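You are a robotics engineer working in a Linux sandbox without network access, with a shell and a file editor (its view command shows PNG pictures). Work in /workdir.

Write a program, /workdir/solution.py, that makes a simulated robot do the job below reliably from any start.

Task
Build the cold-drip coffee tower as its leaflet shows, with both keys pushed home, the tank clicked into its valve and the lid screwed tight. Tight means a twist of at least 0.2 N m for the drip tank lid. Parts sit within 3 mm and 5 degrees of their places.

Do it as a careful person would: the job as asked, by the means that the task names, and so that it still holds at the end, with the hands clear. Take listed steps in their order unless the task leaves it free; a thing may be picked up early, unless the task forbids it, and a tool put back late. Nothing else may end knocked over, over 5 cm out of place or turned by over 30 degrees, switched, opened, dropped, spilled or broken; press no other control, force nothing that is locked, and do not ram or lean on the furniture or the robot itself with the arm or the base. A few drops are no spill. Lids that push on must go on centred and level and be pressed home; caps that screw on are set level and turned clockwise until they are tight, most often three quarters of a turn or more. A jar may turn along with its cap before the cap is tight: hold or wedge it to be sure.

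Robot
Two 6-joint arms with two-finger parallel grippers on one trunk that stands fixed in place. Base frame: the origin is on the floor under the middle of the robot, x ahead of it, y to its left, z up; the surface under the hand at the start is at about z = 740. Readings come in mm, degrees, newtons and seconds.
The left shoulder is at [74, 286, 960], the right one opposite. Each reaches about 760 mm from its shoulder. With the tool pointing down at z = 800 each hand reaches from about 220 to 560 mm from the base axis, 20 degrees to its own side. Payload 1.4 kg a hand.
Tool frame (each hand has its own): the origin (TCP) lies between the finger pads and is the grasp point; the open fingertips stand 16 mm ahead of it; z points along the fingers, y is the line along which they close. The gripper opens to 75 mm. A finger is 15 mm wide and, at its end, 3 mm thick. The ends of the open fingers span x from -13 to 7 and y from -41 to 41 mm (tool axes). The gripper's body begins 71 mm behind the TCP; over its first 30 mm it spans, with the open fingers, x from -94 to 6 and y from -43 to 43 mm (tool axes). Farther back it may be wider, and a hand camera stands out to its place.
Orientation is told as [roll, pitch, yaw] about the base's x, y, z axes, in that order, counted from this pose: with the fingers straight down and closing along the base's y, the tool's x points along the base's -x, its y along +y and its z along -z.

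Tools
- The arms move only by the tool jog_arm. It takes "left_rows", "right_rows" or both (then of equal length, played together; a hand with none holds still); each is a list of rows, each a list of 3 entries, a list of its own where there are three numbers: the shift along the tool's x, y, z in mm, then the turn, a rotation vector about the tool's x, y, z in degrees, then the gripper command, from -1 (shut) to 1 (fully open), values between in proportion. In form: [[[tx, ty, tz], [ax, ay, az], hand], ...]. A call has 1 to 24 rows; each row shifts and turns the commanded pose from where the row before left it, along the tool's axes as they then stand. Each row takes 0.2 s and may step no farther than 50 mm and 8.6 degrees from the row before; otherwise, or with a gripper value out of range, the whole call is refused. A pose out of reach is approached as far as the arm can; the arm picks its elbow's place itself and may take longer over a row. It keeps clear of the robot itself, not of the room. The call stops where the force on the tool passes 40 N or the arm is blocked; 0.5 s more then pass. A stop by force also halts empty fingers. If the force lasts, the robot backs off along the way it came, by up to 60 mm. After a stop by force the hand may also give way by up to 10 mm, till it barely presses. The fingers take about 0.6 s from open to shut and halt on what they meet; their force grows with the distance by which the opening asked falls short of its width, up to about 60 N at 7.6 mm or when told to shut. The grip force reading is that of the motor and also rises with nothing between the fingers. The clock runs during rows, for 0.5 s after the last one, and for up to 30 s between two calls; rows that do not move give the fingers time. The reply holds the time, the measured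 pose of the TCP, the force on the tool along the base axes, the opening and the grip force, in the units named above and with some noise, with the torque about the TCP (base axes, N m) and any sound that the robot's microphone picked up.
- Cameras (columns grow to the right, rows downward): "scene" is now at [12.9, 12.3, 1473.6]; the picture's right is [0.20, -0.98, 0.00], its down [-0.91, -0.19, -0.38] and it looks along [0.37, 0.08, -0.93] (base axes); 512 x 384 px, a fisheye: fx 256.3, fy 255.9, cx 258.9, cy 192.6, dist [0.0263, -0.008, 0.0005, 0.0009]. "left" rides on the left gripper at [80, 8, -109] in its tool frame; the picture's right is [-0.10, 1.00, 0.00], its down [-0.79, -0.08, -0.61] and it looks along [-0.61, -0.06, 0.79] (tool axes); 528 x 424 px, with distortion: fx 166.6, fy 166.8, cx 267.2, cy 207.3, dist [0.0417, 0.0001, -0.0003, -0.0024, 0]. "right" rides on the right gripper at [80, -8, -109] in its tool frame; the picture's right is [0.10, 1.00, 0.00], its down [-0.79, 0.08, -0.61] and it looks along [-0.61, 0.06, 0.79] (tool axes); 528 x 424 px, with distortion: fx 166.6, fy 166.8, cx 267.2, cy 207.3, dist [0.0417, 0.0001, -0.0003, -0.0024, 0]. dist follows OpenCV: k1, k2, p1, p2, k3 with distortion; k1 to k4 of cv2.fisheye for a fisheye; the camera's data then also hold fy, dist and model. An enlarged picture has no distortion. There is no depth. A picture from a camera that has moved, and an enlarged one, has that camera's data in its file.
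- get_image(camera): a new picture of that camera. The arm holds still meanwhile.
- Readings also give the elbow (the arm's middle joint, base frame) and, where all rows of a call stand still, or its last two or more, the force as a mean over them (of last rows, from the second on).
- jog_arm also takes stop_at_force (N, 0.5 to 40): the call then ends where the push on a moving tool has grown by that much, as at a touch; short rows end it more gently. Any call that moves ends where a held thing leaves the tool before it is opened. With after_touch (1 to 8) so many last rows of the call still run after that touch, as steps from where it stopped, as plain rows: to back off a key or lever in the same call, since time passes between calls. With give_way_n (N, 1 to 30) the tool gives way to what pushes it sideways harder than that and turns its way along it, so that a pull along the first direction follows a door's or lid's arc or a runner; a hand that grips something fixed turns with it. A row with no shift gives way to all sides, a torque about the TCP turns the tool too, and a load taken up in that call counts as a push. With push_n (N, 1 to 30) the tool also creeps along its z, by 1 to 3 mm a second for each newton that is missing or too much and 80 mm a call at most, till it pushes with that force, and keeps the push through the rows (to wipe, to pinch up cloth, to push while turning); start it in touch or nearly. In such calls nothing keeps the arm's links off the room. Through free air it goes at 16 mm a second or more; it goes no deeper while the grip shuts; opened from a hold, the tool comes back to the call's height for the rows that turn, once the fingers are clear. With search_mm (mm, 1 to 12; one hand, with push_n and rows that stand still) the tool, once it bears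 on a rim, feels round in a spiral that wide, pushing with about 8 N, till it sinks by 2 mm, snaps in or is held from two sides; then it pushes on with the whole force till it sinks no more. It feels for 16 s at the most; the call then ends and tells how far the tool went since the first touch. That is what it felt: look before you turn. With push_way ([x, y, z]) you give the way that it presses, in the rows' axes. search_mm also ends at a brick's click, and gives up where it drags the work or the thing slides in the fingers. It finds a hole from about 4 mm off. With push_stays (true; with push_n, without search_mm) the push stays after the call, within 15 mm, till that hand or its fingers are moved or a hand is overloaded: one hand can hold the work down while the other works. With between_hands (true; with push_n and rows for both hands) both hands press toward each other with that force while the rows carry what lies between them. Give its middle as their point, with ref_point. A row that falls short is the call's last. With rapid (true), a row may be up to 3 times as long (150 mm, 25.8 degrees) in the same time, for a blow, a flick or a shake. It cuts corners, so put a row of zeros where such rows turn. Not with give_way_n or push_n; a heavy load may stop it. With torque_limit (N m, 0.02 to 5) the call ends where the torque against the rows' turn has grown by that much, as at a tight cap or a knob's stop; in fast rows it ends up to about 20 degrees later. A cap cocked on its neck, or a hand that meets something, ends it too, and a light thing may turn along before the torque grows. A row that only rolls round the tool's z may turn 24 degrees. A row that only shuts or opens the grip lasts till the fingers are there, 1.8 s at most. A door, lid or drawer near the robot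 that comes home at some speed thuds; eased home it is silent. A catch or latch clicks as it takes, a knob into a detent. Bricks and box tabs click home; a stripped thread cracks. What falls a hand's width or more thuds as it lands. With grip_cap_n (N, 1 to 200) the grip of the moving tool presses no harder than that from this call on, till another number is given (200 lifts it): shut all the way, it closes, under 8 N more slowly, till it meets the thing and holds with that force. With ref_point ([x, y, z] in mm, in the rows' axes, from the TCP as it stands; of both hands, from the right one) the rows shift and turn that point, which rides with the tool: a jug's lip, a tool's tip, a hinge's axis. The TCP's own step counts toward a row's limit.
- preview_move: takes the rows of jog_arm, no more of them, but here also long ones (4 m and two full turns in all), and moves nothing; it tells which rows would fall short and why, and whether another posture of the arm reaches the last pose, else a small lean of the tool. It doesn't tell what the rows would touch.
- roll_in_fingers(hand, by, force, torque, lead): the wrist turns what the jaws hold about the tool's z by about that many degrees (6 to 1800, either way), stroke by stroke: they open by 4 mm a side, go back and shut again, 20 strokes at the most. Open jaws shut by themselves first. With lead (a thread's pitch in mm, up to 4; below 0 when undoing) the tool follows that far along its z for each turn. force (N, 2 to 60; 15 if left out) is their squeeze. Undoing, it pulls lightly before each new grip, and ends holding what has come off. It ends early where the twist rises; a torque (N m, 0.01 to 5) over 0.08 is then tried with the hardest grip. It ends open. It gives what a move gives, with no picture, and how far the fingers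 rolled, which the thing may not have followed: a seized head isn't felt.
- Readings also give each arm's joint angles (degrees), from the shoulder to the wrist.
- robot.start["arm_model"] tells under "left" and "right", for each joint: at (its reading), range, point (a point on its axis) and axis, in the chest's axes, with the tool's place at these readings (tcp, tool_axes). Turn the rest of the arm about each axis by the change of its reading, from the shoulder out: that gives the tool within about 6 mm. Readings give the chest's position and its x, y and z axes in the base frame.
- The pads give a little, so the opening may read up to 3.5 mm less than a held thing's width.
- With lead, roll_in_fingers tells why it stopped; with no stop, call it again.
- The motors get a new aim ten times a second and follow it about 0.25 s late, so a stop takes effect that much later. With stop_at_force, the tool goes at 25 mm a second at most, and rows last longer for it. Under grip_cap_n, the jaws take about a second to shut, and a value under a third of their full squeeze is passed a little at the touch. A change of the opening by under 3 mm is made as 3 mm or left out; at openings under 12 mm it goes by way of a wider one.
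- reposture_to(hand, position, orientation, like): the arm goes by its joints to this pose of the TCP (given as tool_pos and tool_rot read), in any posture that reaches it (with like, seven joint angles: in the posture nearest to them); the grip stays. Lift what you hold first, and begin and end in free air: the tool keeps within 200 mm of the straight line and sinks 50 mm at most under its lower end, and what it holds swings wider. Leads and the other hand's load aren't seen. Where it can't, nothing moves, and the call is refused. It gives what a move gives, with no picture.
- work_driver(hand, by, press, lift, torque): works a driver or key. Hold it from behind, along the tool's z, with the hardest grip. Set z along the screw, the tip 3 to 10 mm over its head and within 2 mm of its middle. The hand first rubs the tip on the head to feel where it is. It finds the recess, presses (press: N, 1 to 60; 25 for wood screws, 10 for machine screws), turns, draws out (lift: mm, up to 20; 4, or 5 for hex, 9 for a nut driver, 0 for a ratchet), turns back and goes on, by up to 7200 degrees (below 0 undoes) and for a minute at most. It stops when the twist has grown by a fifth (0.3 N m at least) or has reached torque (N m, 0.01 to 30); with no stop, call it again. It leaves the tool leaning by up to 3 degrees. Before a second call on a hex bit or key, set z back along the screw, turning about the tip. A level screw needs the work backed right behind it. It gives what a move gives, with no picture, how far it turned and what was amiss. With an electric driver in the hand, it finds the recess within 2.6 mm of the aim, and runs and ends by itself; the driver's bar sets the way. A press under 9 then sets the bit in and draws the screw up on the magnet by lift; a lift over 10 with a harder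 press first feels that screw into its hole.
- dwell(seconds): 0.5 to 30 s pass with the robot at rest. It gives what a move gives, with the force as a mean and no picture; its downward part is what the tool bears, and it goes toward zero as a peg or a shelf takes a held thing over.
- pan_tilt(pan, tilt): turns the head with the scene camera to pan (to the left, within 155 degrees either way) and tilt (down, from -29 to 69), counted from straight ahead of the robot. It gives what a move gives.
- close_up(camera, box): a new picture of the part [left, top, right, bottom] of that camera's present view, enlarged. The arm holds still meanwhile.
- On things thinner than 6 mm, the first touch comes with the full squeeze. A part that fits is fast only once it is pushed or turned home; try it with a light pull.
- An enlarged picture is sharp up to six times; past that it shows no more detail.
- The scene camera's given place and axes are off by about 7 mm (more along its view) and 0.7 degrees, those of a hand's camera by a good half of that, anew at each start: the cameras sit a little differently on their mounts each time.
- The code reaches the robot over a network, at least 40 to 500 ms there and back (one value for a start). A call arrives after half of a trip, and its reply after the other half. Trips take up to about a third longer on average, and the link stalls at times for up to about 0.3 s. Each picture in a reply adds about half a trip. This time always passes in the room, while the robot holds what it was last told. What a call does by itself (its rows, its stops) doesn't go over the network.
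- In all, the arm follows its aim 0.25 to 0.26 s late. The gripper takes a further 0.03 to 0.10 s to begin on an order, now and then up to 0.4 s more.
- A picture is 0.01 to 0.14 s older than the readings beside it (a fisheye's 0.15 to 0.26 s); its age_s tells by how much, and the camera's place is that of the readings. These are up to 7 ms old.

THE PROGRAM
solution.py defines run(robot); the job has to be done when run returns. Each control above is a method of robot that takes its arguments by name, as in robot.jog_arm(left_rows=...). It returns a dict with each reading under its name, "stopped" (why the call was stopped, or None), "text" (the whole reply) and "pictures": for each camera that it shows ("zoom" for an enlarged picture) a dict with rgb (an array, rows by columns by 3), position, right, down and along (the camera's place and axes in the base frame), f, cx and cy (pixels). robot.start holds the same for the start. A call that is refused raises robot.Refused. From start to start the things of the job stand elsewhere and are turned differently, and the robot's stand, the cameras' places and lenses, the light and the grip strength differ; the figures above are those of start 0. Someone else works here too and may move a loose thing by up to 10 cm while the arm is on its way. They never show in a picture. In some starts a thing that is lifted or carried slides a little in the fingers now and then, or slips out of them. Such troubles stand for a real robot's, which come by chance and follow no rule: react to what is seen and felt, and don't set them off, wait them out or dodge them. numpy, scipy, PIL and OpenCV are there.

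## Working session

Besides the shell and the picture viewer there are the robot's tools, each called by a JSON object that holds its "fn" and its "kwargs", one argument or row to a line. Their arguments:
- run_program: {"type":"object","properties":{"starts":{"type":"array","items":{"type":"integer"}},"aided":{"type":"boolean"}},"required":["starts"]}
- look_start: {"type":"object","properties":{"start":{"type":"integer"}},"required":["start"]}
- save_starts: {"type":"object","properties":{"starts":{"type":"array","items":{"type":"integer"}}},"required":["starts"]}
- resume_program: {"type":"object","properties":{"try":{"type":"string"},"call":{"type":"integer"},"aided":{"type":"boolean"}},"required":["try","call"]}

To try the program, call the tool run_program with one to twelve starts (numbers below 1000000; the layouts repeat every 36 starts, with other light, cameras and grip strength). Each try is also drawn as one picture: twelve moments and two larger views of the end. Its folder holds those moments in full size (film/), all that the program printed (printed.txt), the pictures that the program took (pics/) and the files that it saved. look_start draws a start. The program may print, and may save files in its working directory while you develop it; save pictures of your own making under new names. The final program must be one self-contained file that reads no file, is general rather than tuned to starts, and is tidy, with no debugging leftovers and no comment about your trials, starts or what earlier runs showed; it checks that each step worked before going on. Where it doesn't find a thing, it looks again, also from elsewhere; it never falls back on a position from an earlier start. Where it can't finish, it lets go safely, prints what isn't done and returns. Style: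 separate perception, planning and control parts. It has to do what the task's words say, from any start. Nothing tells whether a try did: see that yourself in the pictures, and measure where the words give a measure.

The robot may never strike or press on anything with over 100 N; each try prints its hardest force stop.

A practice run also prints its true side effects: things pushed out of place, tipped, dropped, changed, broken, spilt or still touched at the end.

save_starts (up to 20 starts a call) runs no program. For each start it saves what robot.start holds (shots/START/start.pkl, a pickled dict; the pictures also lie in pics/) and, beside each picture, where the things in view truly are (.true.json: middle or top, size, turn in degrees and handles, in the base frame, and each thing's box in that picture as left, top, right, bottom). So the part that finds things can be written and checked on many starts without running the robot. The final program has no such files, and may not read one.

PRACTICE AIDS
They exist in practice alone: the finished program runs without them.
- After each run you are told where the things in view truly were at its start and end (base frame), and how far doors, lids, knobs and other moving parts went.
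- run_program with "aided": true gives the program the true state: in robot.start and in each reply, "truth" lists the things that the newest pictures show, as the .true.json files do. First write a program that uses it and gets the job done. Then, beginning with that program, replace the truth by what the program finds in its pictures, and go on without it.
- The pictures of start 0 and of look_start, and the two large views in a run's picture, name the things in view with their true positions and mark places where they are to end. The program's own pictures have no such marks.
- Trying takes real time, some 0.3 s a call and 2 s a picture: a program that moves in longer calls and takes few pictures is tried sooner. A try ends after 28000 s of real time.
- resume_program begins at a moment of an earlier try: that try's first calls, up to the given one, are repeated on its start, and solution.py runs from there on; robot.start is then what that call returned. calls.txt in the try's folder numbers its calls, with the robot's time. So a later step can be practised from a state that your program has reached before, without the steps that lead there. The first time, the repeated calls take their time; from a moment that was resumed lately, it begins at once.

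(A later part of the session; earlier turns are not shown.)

```bash
cd /workdir; cat src/70_hands.py src/75_fitter.py
```

```text
# =============================================================================
# Control: handling parts
# =============================================================================

SQUEEZE = {'wood': 60, 'glass': 45, 'black': 35, 'steel': 30, 'red': 30, 'pale': 40, 'brass': 30}


class Hands:
    """Takes parts, passes them on and sets them down."""

    def __init__(self, scene, eyes, driver):
        self.scene, self.eyes, self.driver = scene, eyes, driver

    @staticmethod
    def grasp_of(arm):
        """The grasp that a hand truly has."""
        return Grasp(arm.held.pose.inv(), arm.opening + 1.2)

    def fetch(self, part, purpose):
        """Gets a part into a hand that can use it, and gives the hold for its purpose."""
        for _ in range(6):
            planner = Planner(self.scene, part, purpose)
            arm = self.scene.holder(part)
            if arm is None:
                self.pick(part, planner.pick())
                continue
            grasp = self.grasp_of(arm)
            hold = purpose.hold(arm, grasp) if purpose.accepts(grasp) else None
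            if hold:
                return hold
            self.change_hold(part, planner, [(0.0, arm, grasp)])
        raise Trouble('the %s could not be got hold of rightly' % part.name)

    def bring_near(self, part, purpose):
        """Moves a part across the table till a hand can take it straight from there for its purpose."""
        for _ in range(3):
            arm = self.scene.holder(part)
            if arm is None and purpose.ways(table_site(self.scene, part, part.world())):
                return
            self.shift(part, purpose)
        raise Trouble('the %s could not be brought within reach' % part.name)

    def shift(self, part, purpose):
        """Moves a part to a bare place before the robot, and if it can be, to one that suits its purpose."""
        planner = Planner(self.scene, part, purpose)
        if self.scene.holder(part) is None:
            planner.changes = [planner.stopover]
            self.pick(part, planner.any_pick())
        arm = self.scene.holder(part)
        holders = [(0.0, arm, self.grasp_of(arm))]
        found = planner.stopover(holders) or planner.stopover(holders, onward=False)
        if not found:
            raise Trouble('there is no room to set the %s down' % part.name)
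        self.set_down(part, found[1])

    def change_hold(self, part, planner, holders):
        for change in planner.changes:
            found = change(holders)
            if found and change == planner.handover:
                return self.hand_over(part, holders[0][1], *found[1:])
            if found:
                return self.set_down(part, found[1])
        return self.shift(part, planner.purpose)

    def pick(self, part, hold):
        arm, driver = hold.arm, self.driver
        driver.park(self.scene.other(arm))
        part.put(hold.pose)
        driver.travel_to(arm, hold.tool.shifted(hold.away * Site.STANDOFF), hold.opening)
        if not self.eyes.sight(arm, part):
            raise Trouble('the %s is not where it was' % part.name)
        self.close_in(arm, part, hold.grasp, hold.away)
        driver.glide(arm, arm.tool.pose.shifted(Z * 35), pace=7.0)
        self.confirm(arm)

    def close_in(self, arm, part, grasp, away):
        """Brings an open hand that is before a part into a grasp, and shuts it."""
        driver, tool = self.driver, part.world() @ grasp.pose
        driver.glide(arm, tool.shifted(away * 35), tool, pace=8.0)
        driver.settle(arm, tool, Z * 10, within=1.3, rounds=3)
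        driver.shut(arm, SQUEEZE[COLOURS[part.name]])
        if not -4.5 < arm.opening - grasp.width < 2:
            driver.open(arm, grasp.opening(12))
            driver.glide(arm, tool.shifted(away * Site.STANDOFF))
            raise Trouble('the fingers missed the %s' % part.name)
        off = arm.tool.pose.local(tool.p) * (1, 0, 1)
        arm.held, part.parent, part.pose = part, arm.grip, Pose(off) @ grasp.pose.inv()

    def forget_if_empty(self, arm):
        """Notes a part as lost if the fingers that held it have shut."""
        if arm.held and arm.opening < 3:
            part, arm.held = arm.held, None
            part.attach(None)
            self.scene.lost.append(part)
            return part
        return None

    def check_held(self, arm):
        part = self.forget_if_empty(arm)
        if part:
            raise Trouble('the %s slipped out' % part.name)

    def confirm(self, arm):
        """Makes sure that a hand still has its part, and finds how it lies in the fingers."""
        self.check_held(arm)
        if self.eyes.check_grip(arm) < 0.5:
            self.eyes.check_grip(arm, loosely=3.0)

    def let_go(self, arm, opening, away, parent=None):
        part, arm.held = arm.held, None
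        part.attach(parent)
        self.driver.open(arm, opening)
        self.driver.glide(arm, arm.tool.pose.shifted(away * Site.STANDOFF), pace=8.0)

    def set_down(self, part, hold):
        arm, driver = hold.arm, self.driver
        driver.travel_to(arm, hold.tool.shifted(Z * 35))
        self.confirm(arm)
        tool = hold.pose @ part.pose.inv()
        driver.glide(arm, tool.shifted(Z * 4), pace=6.0)
        driver.lean({arm: driver.aim_for(arm, tool.shifted(-Z), -2.5 * Z)}, 5)
        driver.relax(arm, carrying=False)
        self.let_go(arm, hold.opening, hold.away)
        self.eyes.lay_down(part, RESTS[part.name][0], 0.0)

    def hand_over(self, part, giver, angles, take):
        taker, driver = self.scene.other(giver), self.driver
        driver.park(taker)
        driver.travel(giver, angles)
        self.confirm(giver)
        driver.travel_to(taker, backed(part.world() @ take.pose, Site.STANDOFF), take.opening(20))
        self.eyes.gauge(giver, [], part.world()(take.pose.p), 75, taker)
        opening = self.grasp_of(giver).opening(12)
        self.close_in(taker, part, take, -(part.world() @ take.pose).R[:, 2])
        giver.held = None
        driver.open(giver, opening)
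        driver.glide(giver, backed(giver.tool.pose, Site.STANDOFF))
        self.confirm(taker)
        driver.park(giver)

    def squeeze_home(self, seat):
        """Shuts a hand on a key's head and its upright, so that the tower feels nothing of the push."""
        key, driver, base = seat.part, self.driver, self.scene.base
        purpose = Purpose([Site(self.scene, key, base.world() @ seat.pose)], self.scene.arms, ASTRIDE)
        ways = purpose.ways()
        if not ways:
            raise Trouble('no hand reaches the key')
        hold = purpose.hold(*ways[0][1:])
        arm, hosts = hold.arm, [part for part in self.scene.carried(base) if part.name in seat.hosts]
        driver.park(self.scene.other(arm))
        driver.travel_to(arm, hold.tool.shifted(hold.away * 40), hold.opening)
        self.eyes.inspect(arm, key, hosts, hold.pose.p, 60)
        driver.glide(arm, hold.tool, pace=6.0)
        driver.settle(arm, hold.tool, Z * 10, within=0.8)
        driver.shut(arm, 45)
        squeezed = arm.opening
        driver.open(arm, hold.opening)
        driver.glide(arm, hold.tool.shifted(hold.away * Site.STANDOFF))
        log('squeezed', squeezed)
        if not 20 < squeezed < 26.5:
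            raise Trouble('the key is not home')
        key.pose, seat.fast = seat.pose, True


# =============================================================================
# Control: putting parts into their seats
# =============================================================================

class Fitting:
    """One part on its way into its seat on a root, which is the base or the tank.

    The part's distance from its seat is called its offset.
    """

    FORCE = 2.0
    NOSE = NONE

    def __init__(self, job, hold, root):
        self.scene, self.eyes, self.driver, self.hands = job.scene, job.eyes, job.driver, job.hands
        self.hold, self.arm, self.seat, self.part, self.root = hold, hold.arm, hold.seat, hold.arm.held, root
        self.place = (root.world().inv() @ hold.pose).shifted(self.seat.way * self.seat.short)
        self.hosts = [part for part in self.scene.carried(root) if part.name in self.seat.hosts]
        self.radius = 100 if 'shelf' in self.part.name else 55
        self.helper = None

    def way(self):
        return self.root.world().R @ self.seat.way

    def pose_at(self, offset):
        return self.root.world() @ self.place.shifted(-self.seat.way * offset)

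    def tool_at(self, offset):
        return self.pose_at(offset) @ self.part.pose.inv()

    def miss(self):
        """From the part's nose to where that is in the seat."""
        return self.pose_at(0)(self.NOSE) - self.part.world()(self.NOSE)

    def offset(self):
        return float(self.way() @ self.miss())

    def aside(self):
        return self.miss() - self.way() * self.offset()

    def aims(self, pose, force):
        """The aims that keep the part at a pose while its nose presses with a force."""
        return {self.arm: self.driver.aim_for(self.arm, pose @ self.part.pose.inv(), force, self.part.pose(self.NOSE))}

    def play(self, aims):
        self.driver.play({arm: [aim[arm] for aim in aims] for arm in aims[0]})

    def call_helper(self):
        """Brings the other hand's camera to where it sees the rim from another side."""
        other = self.scene.other(self.arm)
        if self.helper or other.held:
            return
        rim = self.pose_at(self.seat.depth + 3)(self.NOSE)
        points = rim + self.part.shape.half[:2].max() * np.array([X, -X, Y, -Y]) * 0.5
        way_out = [self.tool_at(0), self.tool_at(0).shifted(self.hold.away * Site.STANDOFF)]
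        extra = [piece for q in map(self.arm.solve, way_out) if q is not None for piece in arm_pieces(self.arm, q, OPEN)]
        angles = lookout(self.scene, other, points, [self.arm.tool.pose(self.arm.lens)], extra)
        if angles is not None:
            self.driver.travel(other, angles, OPEN)
            self.helper = other

    def gauge(self, rim):
        self.hands.check_held(self.arm)
        return self.eyes.gauge(self.arm, self.hosts, self.pose_at(rim + 8)(self.NOSE), self.radius, self.helper)

    def hover(self, rim):
        """Lines the part up just before a rim."""
        self.driver.glide(self.arm, self.tool_at(rim + 5), pace=4.0)
        self.gauge(rim)
        self.driver.settle(self.arm, self.tool_at(rim + 3), self.part.pose(self.NOSE), 0.7, self.way())

    def advance(self, offset, force):
        """Presses on toward an offset for as long as the part moves; says whether it got there."""
        for _ in range(12):
            before = self.offset()
            self.driver.lean(self.aims(self.pose_at(max(before - 2.5, offset - 1)), self.way() * force))
            self.hands.check_held(self.arm)
            if self.offset() < offset + 1 or self.offset() > before - 0.7:
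                break
        return self.offset() < offset + 1

    def stir(self, size, force):
        """Presses, and meanwhile circles the nose and twists the part to and fro."""
        pose, across, aims = self.pose_at(self.offset() - 1), turn_onto(Z, self.way()), []
        for k in range(1, 17):
            swell, out = math.sin(math.pi * k / 16) ** 0.5, across @ rz(45 * k) @ X
            turned = pose.turned(rot(self.way() * swell * sind(100 * k)), pose(self.NOSE))
            aims.append(self.aims(turned.shifted(out * size * swell), (self.way() + 0.4 * out * swell) * force))
        self.play(aims)

    def work_in(self, offset, force):
        """Presses toward an offset, and stirs where the part sticks; says whether it got there."""
        for size in (0.0, 1.5, 3.0):
            if size:
                self.stir(size, force)
            if self.advance(offset, force):
                return True
        return False

    def past(self, rim):
        """The offset at which the part has surely passed a rim."""
        return rim - min(5.5, 0.6 * rim)

    def enter(self, rim):
        for _ in range(3):
            self.hover(rim)
            if self.work_in(self.past(rim), self.FORCE):
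                return
            self.driver.glide(self.arm, self.tool_at(rim + 8), pace=4.0)
            self.call_helper()
            self.gauge(rim)
        raise Trouble('the %s does not go in' % self.part.name)

    def present(self):
        self.driver.travel_to(self.arm, self.tool_at(self.seat.depth + 20))
        self.hands.confirm(self.arm)
        if self.gauge(self.seat.depth)[1] < 0.35:
            raise Trouble('the place for the %s is not as it was' % self.part.name)

    def go_home(self):
        short = self.seat.short
        if self.offset() > short + 5:
            self.driver.glide(self.arm, self.tool_at(short + (0 if short else 2)), pace=4.0)
        if not short:
            self.advance(-3, 3.0)
        if self.offset() > short + 2.5 and not self.work_in(short + 1.5, 1.5 * self.FORCE):
            raise Trouble('the %s does not go all the way in' % self.part.name)

    def release(self):
        self.driver.relax(self.arm, carrying=bool(self.seat.short))
        self.hands.let_go(self.arm, self.hold.opening, self.hold.away, self.root)
        self.part.pose, self.seat.part = self.place, self.part

    def verify(self):
        """Looks whether the part sits rightly; if it doesn't, it counts as loose again."""
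        support = self.eyes.inspect(self.arm, self.part, self.hosts, self.pose_at(8)(self.NOSE), self.radius + 10)
        tilt = angle_between(self.part.pose.R[:, 2], self.place.R[:, 2])
        if support < 0.3 or norm(self.miss()) > 4 or tilt > 6:
            self.part.attach(None)
            self.seat.part = None
            self.scene.lost += [self.part] * (support < 0.3)
            raise Trouble('the %s does not sit in its place' % self.part.name)
        self.part.pose = self.place

    def run(self):
        self.present()
        try:
            for rim in self.seat.rims:
                self.enter(rim)
            self.go_home()
        except Trouble:
            if self.arm.held:
                self.driver.glide(self.arm, self.tool_at(self.seat.depth + 20), pace=4.0)
            raise
        self.release()
        self.verify()


class KeyFitting(Fitting):
    """A key is slid most of the way in, gently, since the tower is light; then it is squeezed home."""

    FORCE = 1.0
    NOSE = np.array([-21.0, 0.0, 4.0])

    def past(self, rim):
        return self.seat.short + 2

    def go_home(self):
        self.driver.glide(self.arm, self.tool_at(self.seat.short), pace=3.0)

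    def verify(self):
        self.part.pose = self.place.shifted(-self.seat.way * self.seat.short)
        self.eyes.inspect(self.arm, self.part, self.hosts, self.pose_at(0).p, self.radius)


class TankFitting(Fitting):
    """The tank is pressed ever harder till it clicks into the valve."""

    def go_home(self):
        clicks = self.driver.clicks
        self.advance(-3, 3.0)
        for force in (7, 11, 15, 19, 24, 29):
            if self.driver.clicks > clicks:
                return
            self.driver.lean(self.aims(self.pose_at(0), self.way() * force), 4)
        if self.driver.clicks == clicks:
            raise Trouble('the tank does not click into the valve')

    def release(self):
        self.driver.lean(self.aims(self.pose_at(0), self.way()), 5)
        super().release()


class LidFitting(Fitting):
    """The lid is set on the tank, which the other hand holds against it, and screwed tight."""

    SWEEP, TIGHT = 70.0, 0.4

    def __init__(self, job, hold, root):
        super().__init__(job, hold, root)
        self.helper = self.scene.holder(root)
        self.stance = self.helper.q

    def aims(self, pose, force):
        aim = self.stance + self.driver.burden(self.helper, self.stance)
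        against = self.helper.strain(self.stance, -force, self.helper.tool.pose.local(pose.p))
        steady = self.helper.place(self.stance) @ self.helper.tool.pose.inv() @ pose
        return {**super().aims(steady, force), self.helper: aim + against}

    def go_home(self):
        self.advance(-3, 3.0)
        start = self.pose_at(self.offset() - 1)
        self.play([self.aims(start @ Pose(R=rz(-angle)), self.way() * 3) for angle in np.linspace(0, 2 * self.SWEEP, 22)])
        self.driver.relax(self.arm, self.helper)
        self.driver.roll(self.arm, 720, force=15, torque=self.TIGHT, lead=2.5)
        log(self.driver.reply['text'])

    def release(self):
        self.hands.let_go(self.arm, OPEN, -self.way(), self.root)
        self.part.pose, self.seat.part = self.place.shifted(-2.5 * Z), self.part

    def verify(self):
        self.eyes.inspect(self.arm, self.part, self.hosts, self.pose_at(0).p, self.radius)
```

```bash
cd /workdir; cat src/80_job.py dev/harness.py
```

```text
# =============================================================================
# The job
# =============================================================================

class Job:
    ATTEMPTS = 4

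    def __init__(self, robot):
        self.scene = Scene()
        self.driver = Driver(robot, self.scene)
        self.eyes = Eyes(robot, self.scene)
        self.hands = Hands(self.scene, self.eyes, self.driver)
        self.seats, self.lid_seat, self.tank_arm = tower_seats(), lid_seat(), None
        self.refusal = robot.Refused

    def steps(self):
        """What is to be done, as (name, method, arguments)."""
        steps = [('finding the parts', self.survey, ()), ('calibrating the arms', self.calibrate, ())]
        for seats in self.seats:
            kind = seats[0].kind
            if kind == 'upright':
                steps.append(('fetching what the tower would shut in', self.bring_forward, ()))
            if kind == 'tank':
                steps.append(('screwing the lid on', self.close_tank, ()))
            for _ in seats:
                steps.append(('seating the ' + kind, self.install, (seats,)))
                if kind == 'key':
                    steps.append(('pushing the key home', self.push_home, (seats,)))
        return steps + [('clearing the hands', self.park, ())]

    def attempt(self, name, step, arguments):
        """Does a step, again if need be; says whether it worked."""
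        for turn in range(self.ATTEMPTS):
            try:
                if turn:
                    self.recover()
                step(*arguments)
                return True
            except (Trouble, self.refusal) as trouble:
                print('%s: %s' % (name, trouble))
        return False

    def give_up(self, index):
        for arm in self.scene.arms:
            try:
                if arm.held:
                    self.hands.shift(arm.held, Purpose([], [], []))
                self.driver.park(arm)
            except (Trouble, self.refusal) as trouble:
                print('clearing up: %s' % trouble)
        print('Not done: %s.' % '; '.join(name for name, _, _ in self.steps()[index:]))

    def park(self):
        for arm in self.scene.arms:
            self.driver.park(arm)

    def recover(self):
        """Takes stock after a mishap."""
        for arm in self.scene.arms:
            self.hands.forget_if_empty(arm)
        self.park()
        if self.scene.parts:
            self.find_again()

    def find_again(self):
        self.eyes.review()
        if self.scene.lost:
            raise Trouble('the %s is not to be seen' % self.scene.lost[0].name)

    def get_ready(self):
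        """Makes sure, with the arms out of the way, that everything is where it is believed to be."""
        self.park()
        if not self.eyes.all_in_place():
            self.find_again()

    def survey(self):
        self.park()
        self.eyes.face_table()
        if not self.eyes.discover():
            raise Trouble('not all parts are to be seen')

    def calibrate(self):
        for arm in self.scene.arms:
            for angles in calibration_tour(self.scene, arm, 7) if len(self.eyes.sightings[arm]) < 5 else ():
                self.driver.travel(arm, angles)
                self.eyes.sight_base(arm)
            self.driver.park(arm)
            if len(self.eyes.sightings[arm]) < 5:
                raise Trouble('the %s hand does not see the base' % arm.name)

    def part(self, kind):
        """The part of a kind that is next to be used."""
        held = [arm.held for arm in self.scene.arms if arm.held and arm.held.name == kind]
        return (held or self.scene.loose(kind))[-1]

    def purpose(self, part, arms=None):
        seats = [seat for seats in self.seats for seat in seats if seat.kind == part.name and seat.part is None]
        grasps = {'tank': FROM_THE_SIDE, 'lid': FROM_THE_TOP}.get(part.name, GRASPS[part.name])
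        return Purpose([seat_site(self.scene, part, seat) for seat in seats], arms or self.scene.arms, grasps)

    def bring_forward(self):
        for part in [arm.held for arm in self.scene.arms if arm.held] + shut_in(self.scene, self.seats):
            self.get_ready()
            self.hands.shift(part, self.purpose(part))

    def install(self, seats):
        kind = seats[0].kind
        if self.scene.holder(self.part(kind)) is None:
            self.get_ready()
        part = self.part(kind)
        hold = self.hands.fetch(part, self.purpose(part))
        {'key': KeyFitting, 'tank': TankFitting}.get(kind, Fitting)(self, hold, self.scene.base).run()

    def push_home(self, seats):
        for seat in seats:
            if seat.part and not seat.fast:
                self.hands.squeeze_home(seat)

    def close_tank(self):
        scene, hands, tank, lid = self.scene, self.hands, self.part('tank'), self.part('lid')
        self.get_ready()
        if scene.holder(tank) is None:
            purpose = self.purpose(tank)
            ways = purpose.ways(table_site(scene, tank, tank.world())) or purpose.ways()
            if not ways:
                raise Trouble('no hand can bring the tank to its place')
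            self.tank_arm = ways[0][1]
            hands.bring_near(lid, self.purpose(lid, [scene.other(self.tank_arm)]))
        holder, guest = self.tank_arm, scene.other(self.tank_arm)
        hands.fetch(tank, self.purpose(tank, [holder]))
        hands.fetch(lid, self.purpose(lid, [guest]))
        self.driver.park(guest)
        grasp = hands.grasp_of(guest)
        angles, middle = screwing_place(scene, tank, grasp, LidFitting.SWEEP)
        self.driver.travel(holder, angles)
        hands.confirm(holder)
        hold = Hold(guest, grasp, tank.world() @ middle @ Pose(R=rz(-LidFitting.SWEEP)) @ lid.pose, 0.0)
        hold.seat = self.lid_seat
        LidFitting(self, hold, tank).run()
        self.driver.park(guest)


def run(robot):
    job = Job(robot)
    for index, step in enumerate(job.steps()):
        if not job.attempt(*step):
            return job.give_up(index)
    print('The tower is built.')

# ---- development harness (not part of the final program) ----
import pickle, time, sys, os, traceback, functools
np.set_printoptions(precision=1, suppress=True, linewidth=200)
CFG = dict(resume=None, stop=99, overlays=True, verbose=1)
LOG = open('log.txt', 'w')
def log(*a):
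    print('[%d]' % (SPY.count if SPY else 0), *a, file=LOG, flush=True)
SPY = None
_print = print
def print(*a, **k):
    _print(*a, **k)
    if 'file' not in k: log('PRINT', *a)
NAMES={'coffee tower base':'base','coffee carafe':'carafe','carafe funnel':'funnel','stepped upright':'upright','wide shelf':'wide shelf','grounds chamber':'chamber','mesh filter':'filter','drip spreader':'spreader','narrow shelf':'narrow shelf','tusk key':'key','drip valve':'valve','drip tank':'tank','drip tank lid':'lid'}
class Spy:
    def __init__(s, robot):
        s.robot, s.count, s.start, s.Refused, s.truth, s.t = robot, 0, robot.start, robot.Refused, [], 0
    def __getattr__(s, name):
        f = getattr(s.robot, name)
        def call(**k):
            r = f(**k); s.count += 1
            if r.get('truth'): s.truth = r['truth']
            s.t = r.get('t', s.t)
            if r.get('stopped') or 'out of reach' in r['text']: log('STOPPED', name, r['stopped'], [l for l in r['text'].split('\n') if not l.startswith(('left', 'right', 'chest', 'head', 't:')) or 'reach' in l])
            for line in r['text'].split('\n'):
                if any(w in line for w in ('sound', 'click', 'thud', 'heard', 'crack')): log('SOUND', line)
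            return r
        return call
def shared():
    return list(SHAPES.values()) + FINGERS + list(PALMS.values()) + LIMBS + [TRUNK, STANDING, LYING, UPTURNED]
class Pk(pickle.Pickler):
    def persistent_id(s, o):
        if isinstance(o, Spy): return ('spy', 0)
        if o is SPY.Refused: return ('refused', 0)
        if isinstance(o, type) and globals().get(o.__name__) is o and o.__module__ == Pose.__module__: return ('cls', o.__name__)
        if isinstance(o, Shape):
            for k, x in enumerate(shared()):
                if x is o: return ('shape', k)
class Up(pickle.Unpickler):
    def persistent_load(s, i): return SPY if i[0] == 'spy' else SPY.Refused if i[0] == 'refused' else globals()[i[1]] if i[0] == 'cls' else shared()[i[1]]
def checkpoint(name, state):
    job = state['job']; job.driver.reply = {k: v for k, v in job.driver.reply.items() if k != 'pictures'}
    import gzip
    with gzip.open('ck_%s.pkl' % name, 'wb', compresslevel=1) as f: Pk(f).dump(dict(state, count=SPY.count))
    log('CHECKPOINT', name, 'call', SPY.count)
def restore(path):
    import gzip
    return Up(gzip.open(path, 'rb')).load()
NFIT = [0]
def overlay(fit, label):
    ims = []
    for view in fit.views:
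        if isinstance(view, TableMap): return
        im = view.rgb.copy()
        for v, b, P, T, K in fit.sets:
            if v is view:
                px, n, _ = fit.linearise(v, b, P, T); o, c = v.edge_offsets(px, n, K, 2)
                for q, oo, cc in zip(px, o, c):
                    cv2.circle(im, tuple(int(x) for x in np.round(q * 16).clip(-1e5, 1e5)), 12, (0, 255, 0) if abs(oo) < 1.3 and cc > 0.4 else (255, 0, 0), -1, cv2.LINE_AA, 4)
        ims.append(im)
    if not ims: return
    h = max(i.shape[0] for i in ims)
    M = np.hstack([np.pad(i, ((0, h - i.shape[0]), (0, 0), (0, 0))) for i in ims])
    os.makedirs('fits', exist_ok=True); NFIT[0] += 1
    cv2.imwrite('fits/%04d_%s_%d.jpg' % (SPY.count, label, NFIT[0]), M[..., ::-1], [cv2.IMWRITE_JPEG_QUALITY, 85])
_refine = Fit.refine
def refine(s, *a, **k):
    r = _refine(s, *a, **k)
    if CFG['overlays'] and SPY and sys._getframe(1).f_code.co_name != 'gone': overlay(s, sys._getframe(1).f_code.co_name)
    if SPY and sys._getframe(1).f_code.co_name != 'gone' and not any(isinstance(v, TableMap) for v in s.views):
        log('    fit', sys._getframe(1).f_code.co_name, {b.name: (round(s.support([b]), 2), s.seen([b])) for b in s.bodies}, [s.free[f] @ s.x[s.slot[f]] for f in s.free][:5])
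    return r
Fit.refine = refine
def short(x):
    if isinstance(x, (Arm, Frame)): return x.name
    if isinstance(x, Hold): return 'Hold(%s t%.0f w%.0f@%s c%.1f o%.0f)' % (x.arm.name, angle_between(x.tool.R[:, 2], -Z), x.grasp.width, x.grasp.pose.p, x.cost, x.opening)
    if isinstance(x, Pose): return 'P%s' % x.p
    if isinstance(x, (float, np.floating)): return '%.2f' % x
    if isinstance(x, (list, tuple)): return '[' + ','.join(short(y) for y in x[:4]) + ']'
    if isinstance(x, (int, str, bool, np.bool_, np.ndarray, type(None))): return str(x)
    return type(x).__name__
DEPTH = [0]
def trace(cls, *names, after=None):
    for n in names:
        if not hasattr(cls, n): continue
        def make(f, n):
            @functools.wraps(f)
            def g(s, *a, **k):
                t = time.time(); DEPTH[0] += 1
                try: r = f(s, *a, **k)
                except Trouble as e:
                    log(' ' * DEPTH[0] + n, *map(short, a), 'TROUBLE', e); raise
                finally: DEPTH[0] -= 1
                log(' ' * DEPTH[0] + n, *map(short, a), '->', short(r), '(%.1fs)' % (time.time() - t), after(s) if after else ''); return r
            return g
        setattr(cls, n, make(getattr(cls, n), n))
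def fitting_state(s):
    a = s.arm
    return 'off %.1f aside %s turn %s lead %s F %s' % (s.offset(), s.aside() @ s.root.world().R, rotvec(s.part.world().R @ s.pose_at(0).R.T) @ s.root.world().R,
        s.driver.aim[a] - a.q - s.driver.burden(a, a.q), np.array(s.driver.reply[a.name + '_wrist_force']) @ s.root.world().R)
def truth_gaps(scene):
    out = []
    for t in SPY.truth:
        k = NAMES.get(t['name'])
        if k:
            p = min((p for p in scene.parts if p.name == k), key=lambda p: norm(p.world()(p.shape.middle) - t['centre']))
            out.append('%s %s' % (k, p.world()(p.shape.middle) - t['centre']))
    return '; '.join(out)
def install_traces():
    trace(Planner, 'pick', 'handover', 'stopover')
    trace(Hands, 'fetch', 'pick', 'close_in', 'set_down', 'hand_over', 'let_go', 'shift', 'squeeze_home', after=lambda s: 'openings %.1f %.1f' % (s.scene.left.opening, s.scene.right.opening))
    trace(Eyes, 'discover', 'sight_base', 'check_base', 'sight', 'check_grip', 'inspect', 'strayed', 'all_in_place', 'review')
    trace(Driver, 'travel', 'settle', 'wiggle')
    for c in [Fitting] + Fitting.__subclasses__():
        trace(c, *[n for n, f in vars(c).items() if callable(f) and n not in ('__init__', 'pose_at', 'tool_at', 'miss', 'offset', 'aside', 'aims', 'way', 'past', 'play', 'run')], after=fitting_state)
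_play = Driver.play
QLOG = open('q.txt', 'w')
def play(s, aims, **k):
    r = _play(s, aims, **k)
    for arm in aims:
        print(SPY.count, arm.side, (arm.held.name.replace(' ', '_') if arm.held else '-'), len(aims[arm]), *['%.3f' % v for v in np.r_[s.aim[arm], arm.q, s.reply[arm.name + '_wrist_force'], s.reply[arm.name + '_torque']]], file=QLOG, flush=True)
    return r
Driver.play = play
_present = Fitting.present
def present(s):
    _present(s); checkpoint('%02dp' % STEP[0], dict(job=JOB[0], step=STEP[0], fitting=s))
Fitting.present = present
STEP, JOB = [0], [None]
def experiment(job, state): return False
def run(robot):
    global SPY
    SPY = Spy(robot); t0 = time.time(); install_traces()
    if CFG['resume']:
        state = restore(CFG['resume']); job = state['job']; SPY.count = state['count']
    else:
        job = Job(SPY); state = dict(job=job, step=0)
    try:
        JOB[0] = job; STEP[0] = state['step']
        if experiment(job, state): return
        for k, (name, step, arguments) in enumerate(job.steps()):
            if state['step'] <= k < CFG['stop']:
                log('=====', k, name); c = SPY.count; STEP[0] = k
                if hasattr(job, 'attempt'):
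                    if not job.attempt(name, step, arguments): job.give_up(k); break
                else: step(*arguments)
                checkpoint('%02d' % (k + 1), dict(job=job, step=k + 1))
                log('DONE %d %s: call %d (+%d) t %.0f real %.0f' % (k, name, SPY.count, SPY.count - c, SPY.t, time.time() - t0))
                if SPY.truth: log('truth gaps', truth_gaps(job.scene))
        print('end at step %d, t %.0f real %.0f' % (STEP[0], SPY.t, time.time() - t0))
    except Exception:
        print(traceback.format_exc()[-900:]); log(traceback.format_exc())
```

{"fn": "run_program", "kwargs": {
  "starts": [0],
  "aided": true
}}

```text
start 0: the program ran to its end; ended at 517 s after 307 calls; force stops 0; side effects: none; picture: runs/020_start0/film.png
truly, at the start (base frame, mm): coffee tower base middle [423.0, 50.0, 752.0], turned -102.0 degrees; stepped upright middle [498.0, 222.0, 754.0], turned -84.0 degrees; tusk key middle [268.0, 73.0, 751.0], turned -132.0 degrees; stepped upright middle [489.0, 309.0, 754.0], turned -84.0 degrees; tusk key middle [299.0, -306.0, 751.0], turned -90.0 degrees; wide shelf middle [465.0, 399.0, 753.0], turned 6.0 degrees; narrow shelf middle [585.0, 41.0, 745.0], turned 103.0 degrees; coffee carafe middle [452.0, -119.0, 776.0], turned -176.0 degrees; carafe funnel middle [262.0, -143.0, 749.0], turned -26.0 degrees; grounds chamber middle [421.0, -281.0, 780.0], turned 135.0 degrees; mesh filter middle [589.0, -154.0, 777.0], turned -10.0 degrees; drip spreader middle [280.0, -29.0, 748.0], turned 138.0 degrees; drip valve middle [548.0, -466.0, 762.0], turned 79.0 degrees; drip tank middle [357.0, -170.0, 769.0], turned 179.0 degrees; drip tank lid middle [414.0, -379.0, 747.0], turned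 -89.0 degrees; draining block middle [540.0, -305.0, 749.0], turned -90.0 degrees
truly, at the end (base frame, mm): coffee tower base middle [423.0, 50.0, 752.0], turned -102.0 degrees; stepped upright middle [410.0, -6.0, 883.0], turned 168.0 degrees; tusk key middle [268.0, 73.0, 751.0], turned -132.0 degrees; stepped upright middle [435.0, 107.0, 883.0], turned 168.0 degrees; tusk key middle [299.0, -306.0, 751.0], turned -90.0 degrees; wide shelf middle [465.0, 406.0, 753.0], turned 6.0 degrees; narrow shelf middle [585.0, 41.0, 745.0], turned 103.0 degrees; coffee carafe middle [422.0, 51.0, 792.0], turned -160.0 degrees; carafe funnel middle [422.0, 52.0, 829.0], turned -9.0 degrees; grounds chamber middle [421.0, -281.0, 780.0], turned 135.0 degrees; mesh filter middle [589.0, -154.0, 777.0], turned -10.0 degrees; drip spreader middle [280.0, -29.0, 748.0], turned 138.0 degrees; drip valve middle [548.0, -466.0, 762.0], turned 79.0 degrees; drip tank middle [357.0, -170.0, 769.0], turned 179.0 degrees; drip tank lid middle [414.0, -379.0, 747.0], turned -89.0 degrees; biscuit railing middle [285.0, -570.0, 764.0], turned -90.0 degrees
seating the upright: the upright does not go all the way in
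seating the upright: the upright does not sit in its place
seating the upright: the upright is out of reach
seating the upright: the upright is out of reach
Not done: seating the upright; seating the wide shelf; seating the chamber; seating the filter; seating the spreader; seating the narrow shelf; seating the key; pushing the key home; seating the key; pushing the key home; seating the valve; screwing the lid on; seating the tank; clearing the hands.
end at step 6, t 506 real 773
```

```bash
cd /workdir; grep -v "travel\|    fit" runs/020_start0/log.txt | cut -c1-230 | sed -n '/===== 5/,$p' | head -120
```

```text
[121] ===== 5 seating the upright
[126]  check_base -> True (0.8s) 
[126]  strayed [View,View] -> [] (0.1s) 
[126] all_in_place -> True (2.3s) 
[126]  pick -> Hold(left t15 w56@[  0.  -11.3 104.6] c2.4 o75) (0.1s) 
[129]   sight left upright -> True (0.7s) 
[133]    settle left P[461.8 219.1 765.2] [ 0.  0. 10.] -> 3.61 (3.0s) 
[134]   close_in left upright Grasp [0.3 0.  1. ] -> None (8.4s) openings 55.4 74.9
[136]   check_grip left -> 0.91 (0.8s) 
[136]  pick upright Hold(left t15 w56@[  0.  -11.3 104.6] c2.4 o75) -> None (17.8s) openings 55.4 74.9
[136] fetch upright Purpose -> Hold(left t76 w57@[  0.3  -9.7 102.9] c1.7 o69) (17.9s) openings 55.4 74.9
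[139]  check_grip left -> 0.93 (1.3s) 
[141]  gauge 18.50 -> [0.86,0.74] (2.1s) off 41.6 aside [ 3.7 -1.5  0. ] turn [-0.2  1.4 -0.5] lead [-0.1  0.1  0.6 -1.   0.2  0.7] F [-0.4 -1.3 -0.2]
[141] CHECKPOINT 05p call 141
[141] present -> None (16.6s) off 41.6 aside [ 3.7 -1.5  0. ] turn [-0.2  1.4 -0.5] lead [-0.1  0.1  0.6 -1.   0.2  0.7] F [-0.4 -1.3 -0.2]
[144]   gauge 18.50 -> [0.82,0.72] (1.8s) off 24.3 aside [-0.4  2.2  0. ] turn [-0.8  0.1 -0.4] lead [ 0.1  0.1  0.2 -0.4  0.4  0.8] F [0.1 0.  0.1]
[148]   settle left P[408.2   3.6 869. ] [95.9 -0.7 35.6] 0.70 [ 0.  0. -1.] -> 1.06 (6.2s) 
[148]  hover 18.50 -> None (11.3s) off 19.5 aside [0.2 0.8 0. ] turn [-0.1  0.2  0.1] lead [ 0.1 -0.3 -0.4  0.8  0.2 -0.3] F [ 0.1 -2.3 -2.7]
[150]   advance 13.00 2.00 -> True (5.3s) off 11.0 aside [-1.5 -0.6  0. ] turn [ 0.2 -0.3  0.1] lead [0.1 0.4 0.3 0.8 1.2 0.4] F [ 0.5 -0.1  2. ]
[150]  work_in 13.00 2.00 -> True (5.3s) off 11.0 aside [-1.5 -0.6  0. ] turn [ 0.2 -0.3  0.1] lead [0.1 0.4 0.3 0.8 1.2 0.4] F [ 0.5 -0.1  2. ]
[150] enter 18.50 -> None (16.6s) off 11.0 aside [-1.5 -0.6  0. ] turn [ 0.2 -0.3  0.1] lead [0.1 0.4 0.3 0.8 1.2 0.4] F [ 0.5 -0.1  2. ]
[153]  advance -3 3.00 -> False (4.7s) off -0.2 aside [-0.9 -0.5  0. ] turn [ 0.  -0.1 -0.1] lead [0.1 1.3 0.7 0.4 2.3 0.7] F [0.7 1.1 2.3]
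[153] go_home -> None (7.2s) off -0.2 aside [-0.9 -0.5  0. ] turn [ 0.  -0.1 -0.1] lead [0.1 1.3 0.7 0.4 2.3 0.7] F [0.7 1.1 2.3]
[156]  let_go left 68.60 [0.2 0.9 0.2] base -> None (5.1s) openings 68.4 74.9
[156] release -> None (7.3s) off 0.0 aside [0. 0. 0.] turn [0. 0. 0.] lead [-0.2  0.   0.2 -1.  -0.3  0.6] F [-1.1  1.2  0.3]
[158]  inspect left upright [base] [406.3  -5.9 753.6] 65 -> 0.86 (2.0s) 
[158] verify -> None (2.0s) off 0.0 aside [0. 0. 0.] turn [0. 0. 0.] lead [-0.2  0.   0.2 -1.  -0.3  0.6] F [-1.1  1.2  0.3]
[158] CHECKPOINT 06 call 158
[158] DONE 5 seating the upright: call 158 (+37) t 284 real 346
[158] truth gaps base [-4.5  0.7  0.1]; upright [-3.7  0.1  0.4]; key [-5.4  0.2  0. ]; upright [-3.5 -5.4 -0.3]; key [-5.2  0.8  0. ]; wide shelf [-2.8 -5.1  0.2]; narrow shelf [-4.   0.2  0. ]; carafe [-3.5 -0.3  0.1]; funnel [-
[158] ===== 6 seating the upright
[163]  check_base -> True (1.0s) 
[163]  strayed [View,View] -> [upright] (0.1s) 
[163] all_in_place -> False (2.7s) 
[171]  strayed [TableMap] -> [upright] (0.1s) 
[172]  check_base -> True (2.0s) 
[172] review -> None (12.1s) 
[172]   handover [[4.28,left,Grasp],[4.35,left,Grasp],[4.49,left,Grasp],[4.51,left,Grasp]] -> [[4.28,left,Grasp],[ 52.6  40.9 114.  -56.9  70.7  40.4],Grasp] (0.3s) 
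[172]  pick -> Hold(left t1 w36@[  0.  -10.3 138.5] c2.0 o56) (0.4s) 
[174]   sight left upright -> True (0.7s) 
[176]    settle left P[486.7 317.7 757.4] [ 0.  0. 10.] -> 0.89 (0.8s) 
[177]   close_in left upright Grasp [-0. -0.  1.] -> None (5.3s) openings 35.3 74.9
[179]   check_grip left -> 0.94 (1.5s) 
[179]  pick upright Hold(left t1 w36@[  0.  -10.3 138.5] c2.0 o56) -> None (14.7s) openings 35.3 74.9
[179]  handover [[0.00,left,Grasp]] -> [[0.00,left,Grasp],[ 52.6  39.4 114.  -55.4  70.6  40.8],Grasp] (0.3s) 
[183]   check_grip left -> 0.80 (0.8s) 
[188]    settle right P[ 388.6 -196.8  923.9] [ 0.  0. 10.] -> 0.85 (0.0s) 
[189]   close_in right upright Grasp [-0.2 -0.2  1. ] -> None (7.3s) openings 35.0 11.3
[192]   check_grip right -> 0.80 (0.8s) 
[194]  hand_over upright left [ 52.6  39.4 114.  -55.4  70.6  40.8] Grasp -> None (62.2s) openings 74.9 11.3
[194] fetch upright Purpose -> Hold(right t61 w12@[ -0.1  -0.5 190.3] c1.1 o24) (77.6s) openings 74.9 11.3
[197]  check_grip right -> 0.81 (0.9s) 
[198]  gauge 18.50 -> [0.00,0.94] (1.4s) off 34.0 aside [ 2.3 13.7  0. ] turn [-2.6  0.4 -0.3] lead [ 0.2 -0.9  0.7 -0.4 -0.2 -0.3] F [10.1 -1.5  0.5]
[198] CHECKPOINT 06p call 198
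[198] present -> None (20.0s) off 34.0 aside [ 2.3 13.7  0. ] turn [-2.6  0.4 -0.3] lead [ 0.2 -0.9  0.7 -0.4 -0.2 -0.3] F [10.1 -1.5  0.5]
[200]   gauge 18.50 -> [0.56,0.94] (1.1s) off 26.7 aside [2.7 0.8 0. ] turn [ 0.3  0.3 -0.5] lead [-0.2  0.3  0.1  0.6 -1.6  0.2] F [-2.   0.3  0.1]
[204]   settle right P[429.1 108.4 958.3] [165.   -2.   96.6] 0.70 [ 0.  0. -1.] -> 2.28 (9.4s) 
[204]  hover 18.50 -> None (13.3s) off 25.9 aside [ 1.7 -0.   0. ] turn [ 0.  -0.1 -0.1] lead [ 0.   1.2  0.7 -1.2 -1.6  0.6] F [-3.   1.   2.4]
[205]   advance 13.00 2.00 -> False (2.7s) off 26.1 aside [2.7 0.6 0. ] turn [-0.   0.2  0. ] lead [ 0.1  1.1  0.4  0.5 -1.2  0.3] F [-0.4  0.3  2.9]
[206]   stir 1.50 2.00 -> None (8.7s) off 26.0 aside [2.4 0.5 0. ] turn [-0.2  0.3 -0. ] lead [-0.2  1.1 -0.1  0.9 -1.5  0.1] F [-0.9  0.4  3.4]
[207]   advance 13.00 2.00 -> False (2.6s) off 26.0 aside [2.4 0.3 0. ] turn [-0.2  0.3 -0. ] lead [-0.2  1.   0.4  0.5 -1.5  0.1] F [2.5 0.2 3. ]
[208]   stir 3.00 2.00 -> None (9.2s) off 13.3 aside [ 2.1 -3.6  0. ] turn [0.7 0.9 0.4] lead [-0.2 -0.1 -0.2  1.5 -0.6  0.3] F [10.4 -1.1  1.9]
[209]   advance 13.00 2.00 -> True (2.5s) off 9.3 aside [ 2.3 -3.2  0. ] turn [0.5 0.5 0.3] lead [-0.1  0.6  0.4  0.5 -0.7  0.2] F [4.2 0.3 3.6]
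[209]  work_in 13.00 2.00 -> True (25.6s) off 9.3 aside [ 2.3 -3.2  0. ] turn [0.5 0.5 0.3] lead [-0.1  0.6  0.4  0.5 -0.7  0.2] F [4.2 0.3 3.6]
[209] enter 18.50 -> None (39.0s) off 9.3 aside [ 2.3 -3.2  0. ] turn [0.5 0.5 0.3] lead [-0.1  0.6  0.4  0.5 -0.7  0.2] F [4.2 0.3 3.6]
[211]  advance -3 3.00 -> False (2.9s) off 9.0 aside [ 2.2 -2.5  0. ] turn [0.3 0.4 0.5] lead [-0.1  1.6  0.6  0.9 -1.3  0.6] F [ 3.9 -0.5  6.2]
[212]   advance 1.50 3.00 -> False (2.9s) off 8.7 aside [ 2.4 -2.5  0. ] turn [0.3 0.4 0.5] lead [-0.1  1.6  0.5  0.9 -1.3  0.7] F [1.1 0.4 4.7]
[213]   stir 1.50 3.00 -> None (9.6s) off 8.8 aside [ 2.3 -2.1  0. ] turn [0.3 0.3 0.5] lead [-0.1  1.7  0.1  1.4 -1.4  0.6] F [-0.8  1.7  3.7]
[214]   advance 1.50 3.00 -> False (2.7s) off 8.6 aside [ 2.3 -2.1  0. ] turn [0.3 0.3 0.4] lead [-0.1  1.6  0.5  0.9 -1.4  0.5] F [0.5 0.5 3.7]
[215]   stir 3.00 3.00 -> None (9.3s) off 9.3 aside [ 2.  -1.3  0. ] turn [0.2 0.4 0.3] lead [-0.1  1.2  1.   0.7 -1.6  0.5] F [ 6.3 -0.8  5.7]
[216]   advance 1.50 3.00 -> False (3.2s) off 8.6 aside [ 2.2 -1.3  0. ] turn [0.2 0.4 0.4] lead [-0.1  1.3  0.9  0.8 -1.6  0.5] F [ 2.7 -0.   4.2]
[216]  work_in 1.50 3.00 -> False (27.6s) off 8.6 aside [ 2.2 -1.3  0. ] turn [0.2 0.4 0.4] lead [-0.1  1.3  0.9  0.8 -1.6  0.5] F [ 2.7 -0.   4.2]
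[216]  go_home TROUBLE the upright does not go all the way in
[217] PRINT seating the upright: the upright does not go all the way in
[227]  strayed [TableMap] -> [] (0.1s) 
[228]  check_base -> True (3.5s) 
[228] review -> None (12.8s) 
[228] fetch upright Purpose -> Hold(right t60 w12@[  1.9  -0.5 191.2] c1.1 o24) (0.0s) openings 74.9 11.3
[231]  check_grip right -> 0.80 (0.9s) 
[232]  gauge 18.50 -> [0.00,0.93] (1.2s) off 39.2 aside [-1.5 11.7  0. ] turn [-2.4 -0.9  0. ] lead [ 0.   1.  -1.4  1.1  0.3 -0.1] F [ 8.  -1.6  1.5]
[232] CHECKPOINT 06p call 232
[232] present -> None (19.5s) off 39.2 aside [-1.5 11.7  0. ] turn [-2.4 -0.9  0. ] lead [ 0.   1.  -1.4  1.1  0.3 -0.1] F [ 8.  -1.6  1.5]
[234]   gauge 18.50 -> [0.67,0.94] (1.5s) off 26.7 aside [2.4 2.6 0. ] turn [-0.7  0.3 -0.4] lead [ 0.1  0.6 -0.5  0.5 -0.8  0.2] F [-5.6  1.3 -2.2]
[238]   settle right P[426.5 109.6 960.6] [161.2  -3.1 107.1] 0.70 [ 0.  0. -1.] -> 2.82 (10.3s) 
[238]  hover 18.50 -> None (15.5s) off 25.9 aside [1.5 1.8 0. ] turn [-0.6  0.2  0. ] lead [-0.1  1.5 -0.1 -0.4 -2.5  0.8] F [-4.  -0.4  1.2]
[239]   advance 13.00 2.00 -> False (2.6s) off 26.4 aside [1.9 2.1 0. ] turn [-0.6  0.2 -0.1] lead [-0.1  1.2  0.   0.9 -1.8  0.2] F [1.5 0.5 4. ]
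[240]   stir 1.50 2.00 -> None (8.6s) off 26.7 aside [ 1.9 -1.5  0. ] turn [0.  0.4 0.3] lead [-0.1  0.9  0.4  0.5 -1.1  0.4] F [ 3.  -0.3  3.5]
[241]   advance 13.00 2.00 -> False (2.7s) off 26.1 aside [ 2.2 -1.2  0. ] turn [-0.   0.4  0.3] lead [-0.1  1.1  0.2  0.6 -1.2  0.4] F [0.8 0.6 2.2]
[242]   stir 3.00 2.00 -> None (9.0s) off 26.1 aside [ 1.9 -1.5  0. ] turn [0.  0.4 0.2] lead [-0.   0.9  0.5  0.4 -1.1  0.2] F [-5.3  1.8  0.3]
[243]   advance 13.00 2.00 -> False (2.8s) off 26.1 aside [ 1.4 -1.4  0. ] turn [0.  0.4 0.3] lead [-0.1  0.6  1.3 -0.1 -1.1  0.3] F [-3.9  1.1  1.5]
[243]  work_in 13.00 2.00 -> False (25.7s) off 26.1 aside [ 1.4 -1.4  0. ] turn [0.  0.4 0.3] lead [-0.1  0.6  1.3 -0.1 -1.1  0.3] F [-3.9  1.1  1.5]
[245]  call_helper -> None (10.2s) off 26.8 aside [ 1.5 -0.3  0. ] turn [-0.   0.3  0.2] lead [-0.1  0.3 -0.6  0.1  0.   0.6] F [-0.5  0.2 -0.6]
[247]  gauge 18.50 -> [0.80,0.89] (2.3s) off 18.2 aside [-0.3  4.6  0. ] turn [-2.3 -0.4  0.1] lead [-0.1  0.3 -0.6  0.1  0.   0.6] F [-0.5  0.2 -0.6]
[250]   gauge 18.50 -> [0.83,0.89] (2.4s) off 23.4 aside [1.1 1.5 0. ] turn [-0.6 -0.1 -1.3] lead [-0.2  0.7 -1.6  1.1 -0.6  0. ] F [-9.2  2.7 -4.2]
[254]   settle right P[427.2 109.4 963. ] [159.3  -1.  114.1] 0.70 [ 0.  0. -1.] -> 0.44 (6.7s) 
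[254]  hover 18.50 -> None (11.8s) off 21.1 aside [-0.4 -0.2  0. ] turn [ 0.1 -0.5 -0.4] lead [ 0.1  0.2 -1.7  1.3 -0.1  0.1] F [ 0.3 -0.  -0.2]
[256]   advance 13.00 2.00 -> False (5.2s) off 19.1 aside [ 1.2 -0.2  0. ] turn [ 0.1 -0.1 -0. ] lead [ 0.2  1.1  0.3  0.6 -0.8  0.1] F [ 5.7 -0.4  6.4]
[257]   stir 1.50 2.00 -> None (9.0s) off 18.9 aside [-0.1 -0.5  0. ] turn [ 0.2 -0.2 -0. ] lead [ 0.2  1.   0.3  0.8 -0.7 -0. ] F [ 4.3 -0.1  2.9]
[258]   advance 13.00 2.00 -> False (2.8s) off 19.0 aside [-0.4 -0.3  0. ] turn [ 0.1 -0.3  0. ] lead [ 0.1  1.1  0.4  0.7 -0.8  0.1] F [ 5.4 -0.   5.4]
[259]   stir 3.00 2.00 -> None (9.1s) off 18.3 aside [-2.3  1.1  0. ] turn [ 0.  -0.3 -0.1] lead [ 0.2  0.5  1.   0.8 -0.9 -0. ] F [-9.   1.7 -3.3]
[260]   advance 13.00 2.00 -> False (3.0s) off 18.4 aside [-2.5  1.   0. ] turn [-0.  -0.6 -0.1] lead [ 0.   0.8  0.9  0.7 -0.9 -0.2] F [ 1.9 -0.3  2.7]
[260]  work_in 13.00 2.00 -> False (29.1s) off 18.4 aside [-2.5  1.   0. ] turn [-0.  -0.6 -0.1] lead [ 0.   0.8  0.9  0.7 -0.9 -0.2] F [ 1.9 -0.3  2.7]
[261]  call_helper -> None (0.0s) off 24.5 aside [0.6 0.4 0. ] turn [-0.  -0.2  0. ] lead [ 0.1  1.4 -2.8  2.   0.1  0. ] F [-7.5  1.9 -4.7]
[263]  gauge 18.50 -> [0.78,0.89] (2.1s) off 24.9 aside [-0.  -2.3  0. ] turn [ 0.3 -0.2 -0.3] lead [ 0.1  1.4 -2.8  2.   0.1  0. ] F [-7.5  1.9 -4.7]
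[266]   gauge 18.50 -> [0.80,0.88] (2.4s) off 20.4 aside [ 0.6 -0.8  0. ] turn [0.  0.1 0.5] lead [-0.  -0.1 -0.  -0.1  0.3 -0.1] F [ 8.  -1.8  0.8]
[270]   settle right P[427.7 109.3 963.2] [160.   -0.6 113.4] 0.70 [ 0.  0. -1.] -> 0.97 (6.3s) 
[270]  hover 18.50 -> None (10.4s) off 23.9 aside [0.4 0.4 0. ] turn [ 0.   0.1 -0.1] lead [ 0.   0.5 -0.3  0.1  0.  -0. ] F [-3.3  0.1 -1.4]
[272]   advance 13.00 2.00 -> False (4.2s) off 17.6 aside [ 2.6 -1.2  0. ] turn [0.2 0.2 0.1] lead [ 0.1  1.3  0.2  0.5 -0.9  0.3] F [ 2.  -0.4  4.7]
[273]   stir 1.50 2.00 -> None (9.1s) off 6.9 aside [ 0.3 -2.   0. ] turn [ 0.5  0.1 -0.3] lead [ 0.1  0.2 -0.6  1.4 -0.7 -0.7] F [-1.3 -0.6 -1.1]
[274]   advance 13.00 2.00 -> True (2.7s) off 3.3 aside [ 0.2 -2.   0. ] turn [ 0.6  0.2 -0.3] lead [ 0.   0.1  0.   1.  -0.7 -0.6] F [ 4.2 -1.9  1.5]
[274]  work_in 13.00 2.00 -> True (16.0s) off 3.3 aside [ 0.2 -2.   0. ] turn [ 0.6  0.2 -0.3] lead [ 0.   0.1  0.   1.  -0.7 -0.6] F [ 4.2 -1.9  1.5]
[274] enter 18.50 -> None (127.0s) off 3.3 aside [ 0.2 -2.   0. ] turn [ 0.6  0.2 -0.3] lead [ 0.   0.1  0.   1.  -0.7 -0.6] F [ 4.2 -1.9  1.5]
[276]  advance -3 3.00 -> False (6.1s) off -1.3 aside [ 0.9 -1.1  0. ] turn [ 0.2 -0.2 -0.2] lead [ 0.   1.6  0.6  0.7 -1.4 -0.4] F [ 3.5 -0.4  4.9]
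[276] go_home -> None (6.1s) off -1.3 aside [ 0.9 -1.1  0. ] turn [ 0.2 -0.2 -0.2] lead [ 0.   1.6  0.6  0.7 -1.4 -0.4] F [ 3.5 -0.4  4.9]
[279]  let_go right 24.50 [-0.8  0.2  0.5] base -> None (5.6s) openings 74.9 24.2
[279] release -> None (7.7s) off 0.0 aside [0. 0. 0.] turn [0. 0. 0.] lead [ 0.2  0.6 -1.5  1.   0.   0. ] F [-9.6  0.6 -2.7]
[280]  inspect right upright [base] [430.9 107.6 753.6] 65 -> 0.00 (0.9s) 
[280]  verify TROUBLE the upright does not sit in its place
[280] PRINT seating the upright: the upright does not sit in its place
[291]  strayed [TableMap] -> [] (0.1s) 
```

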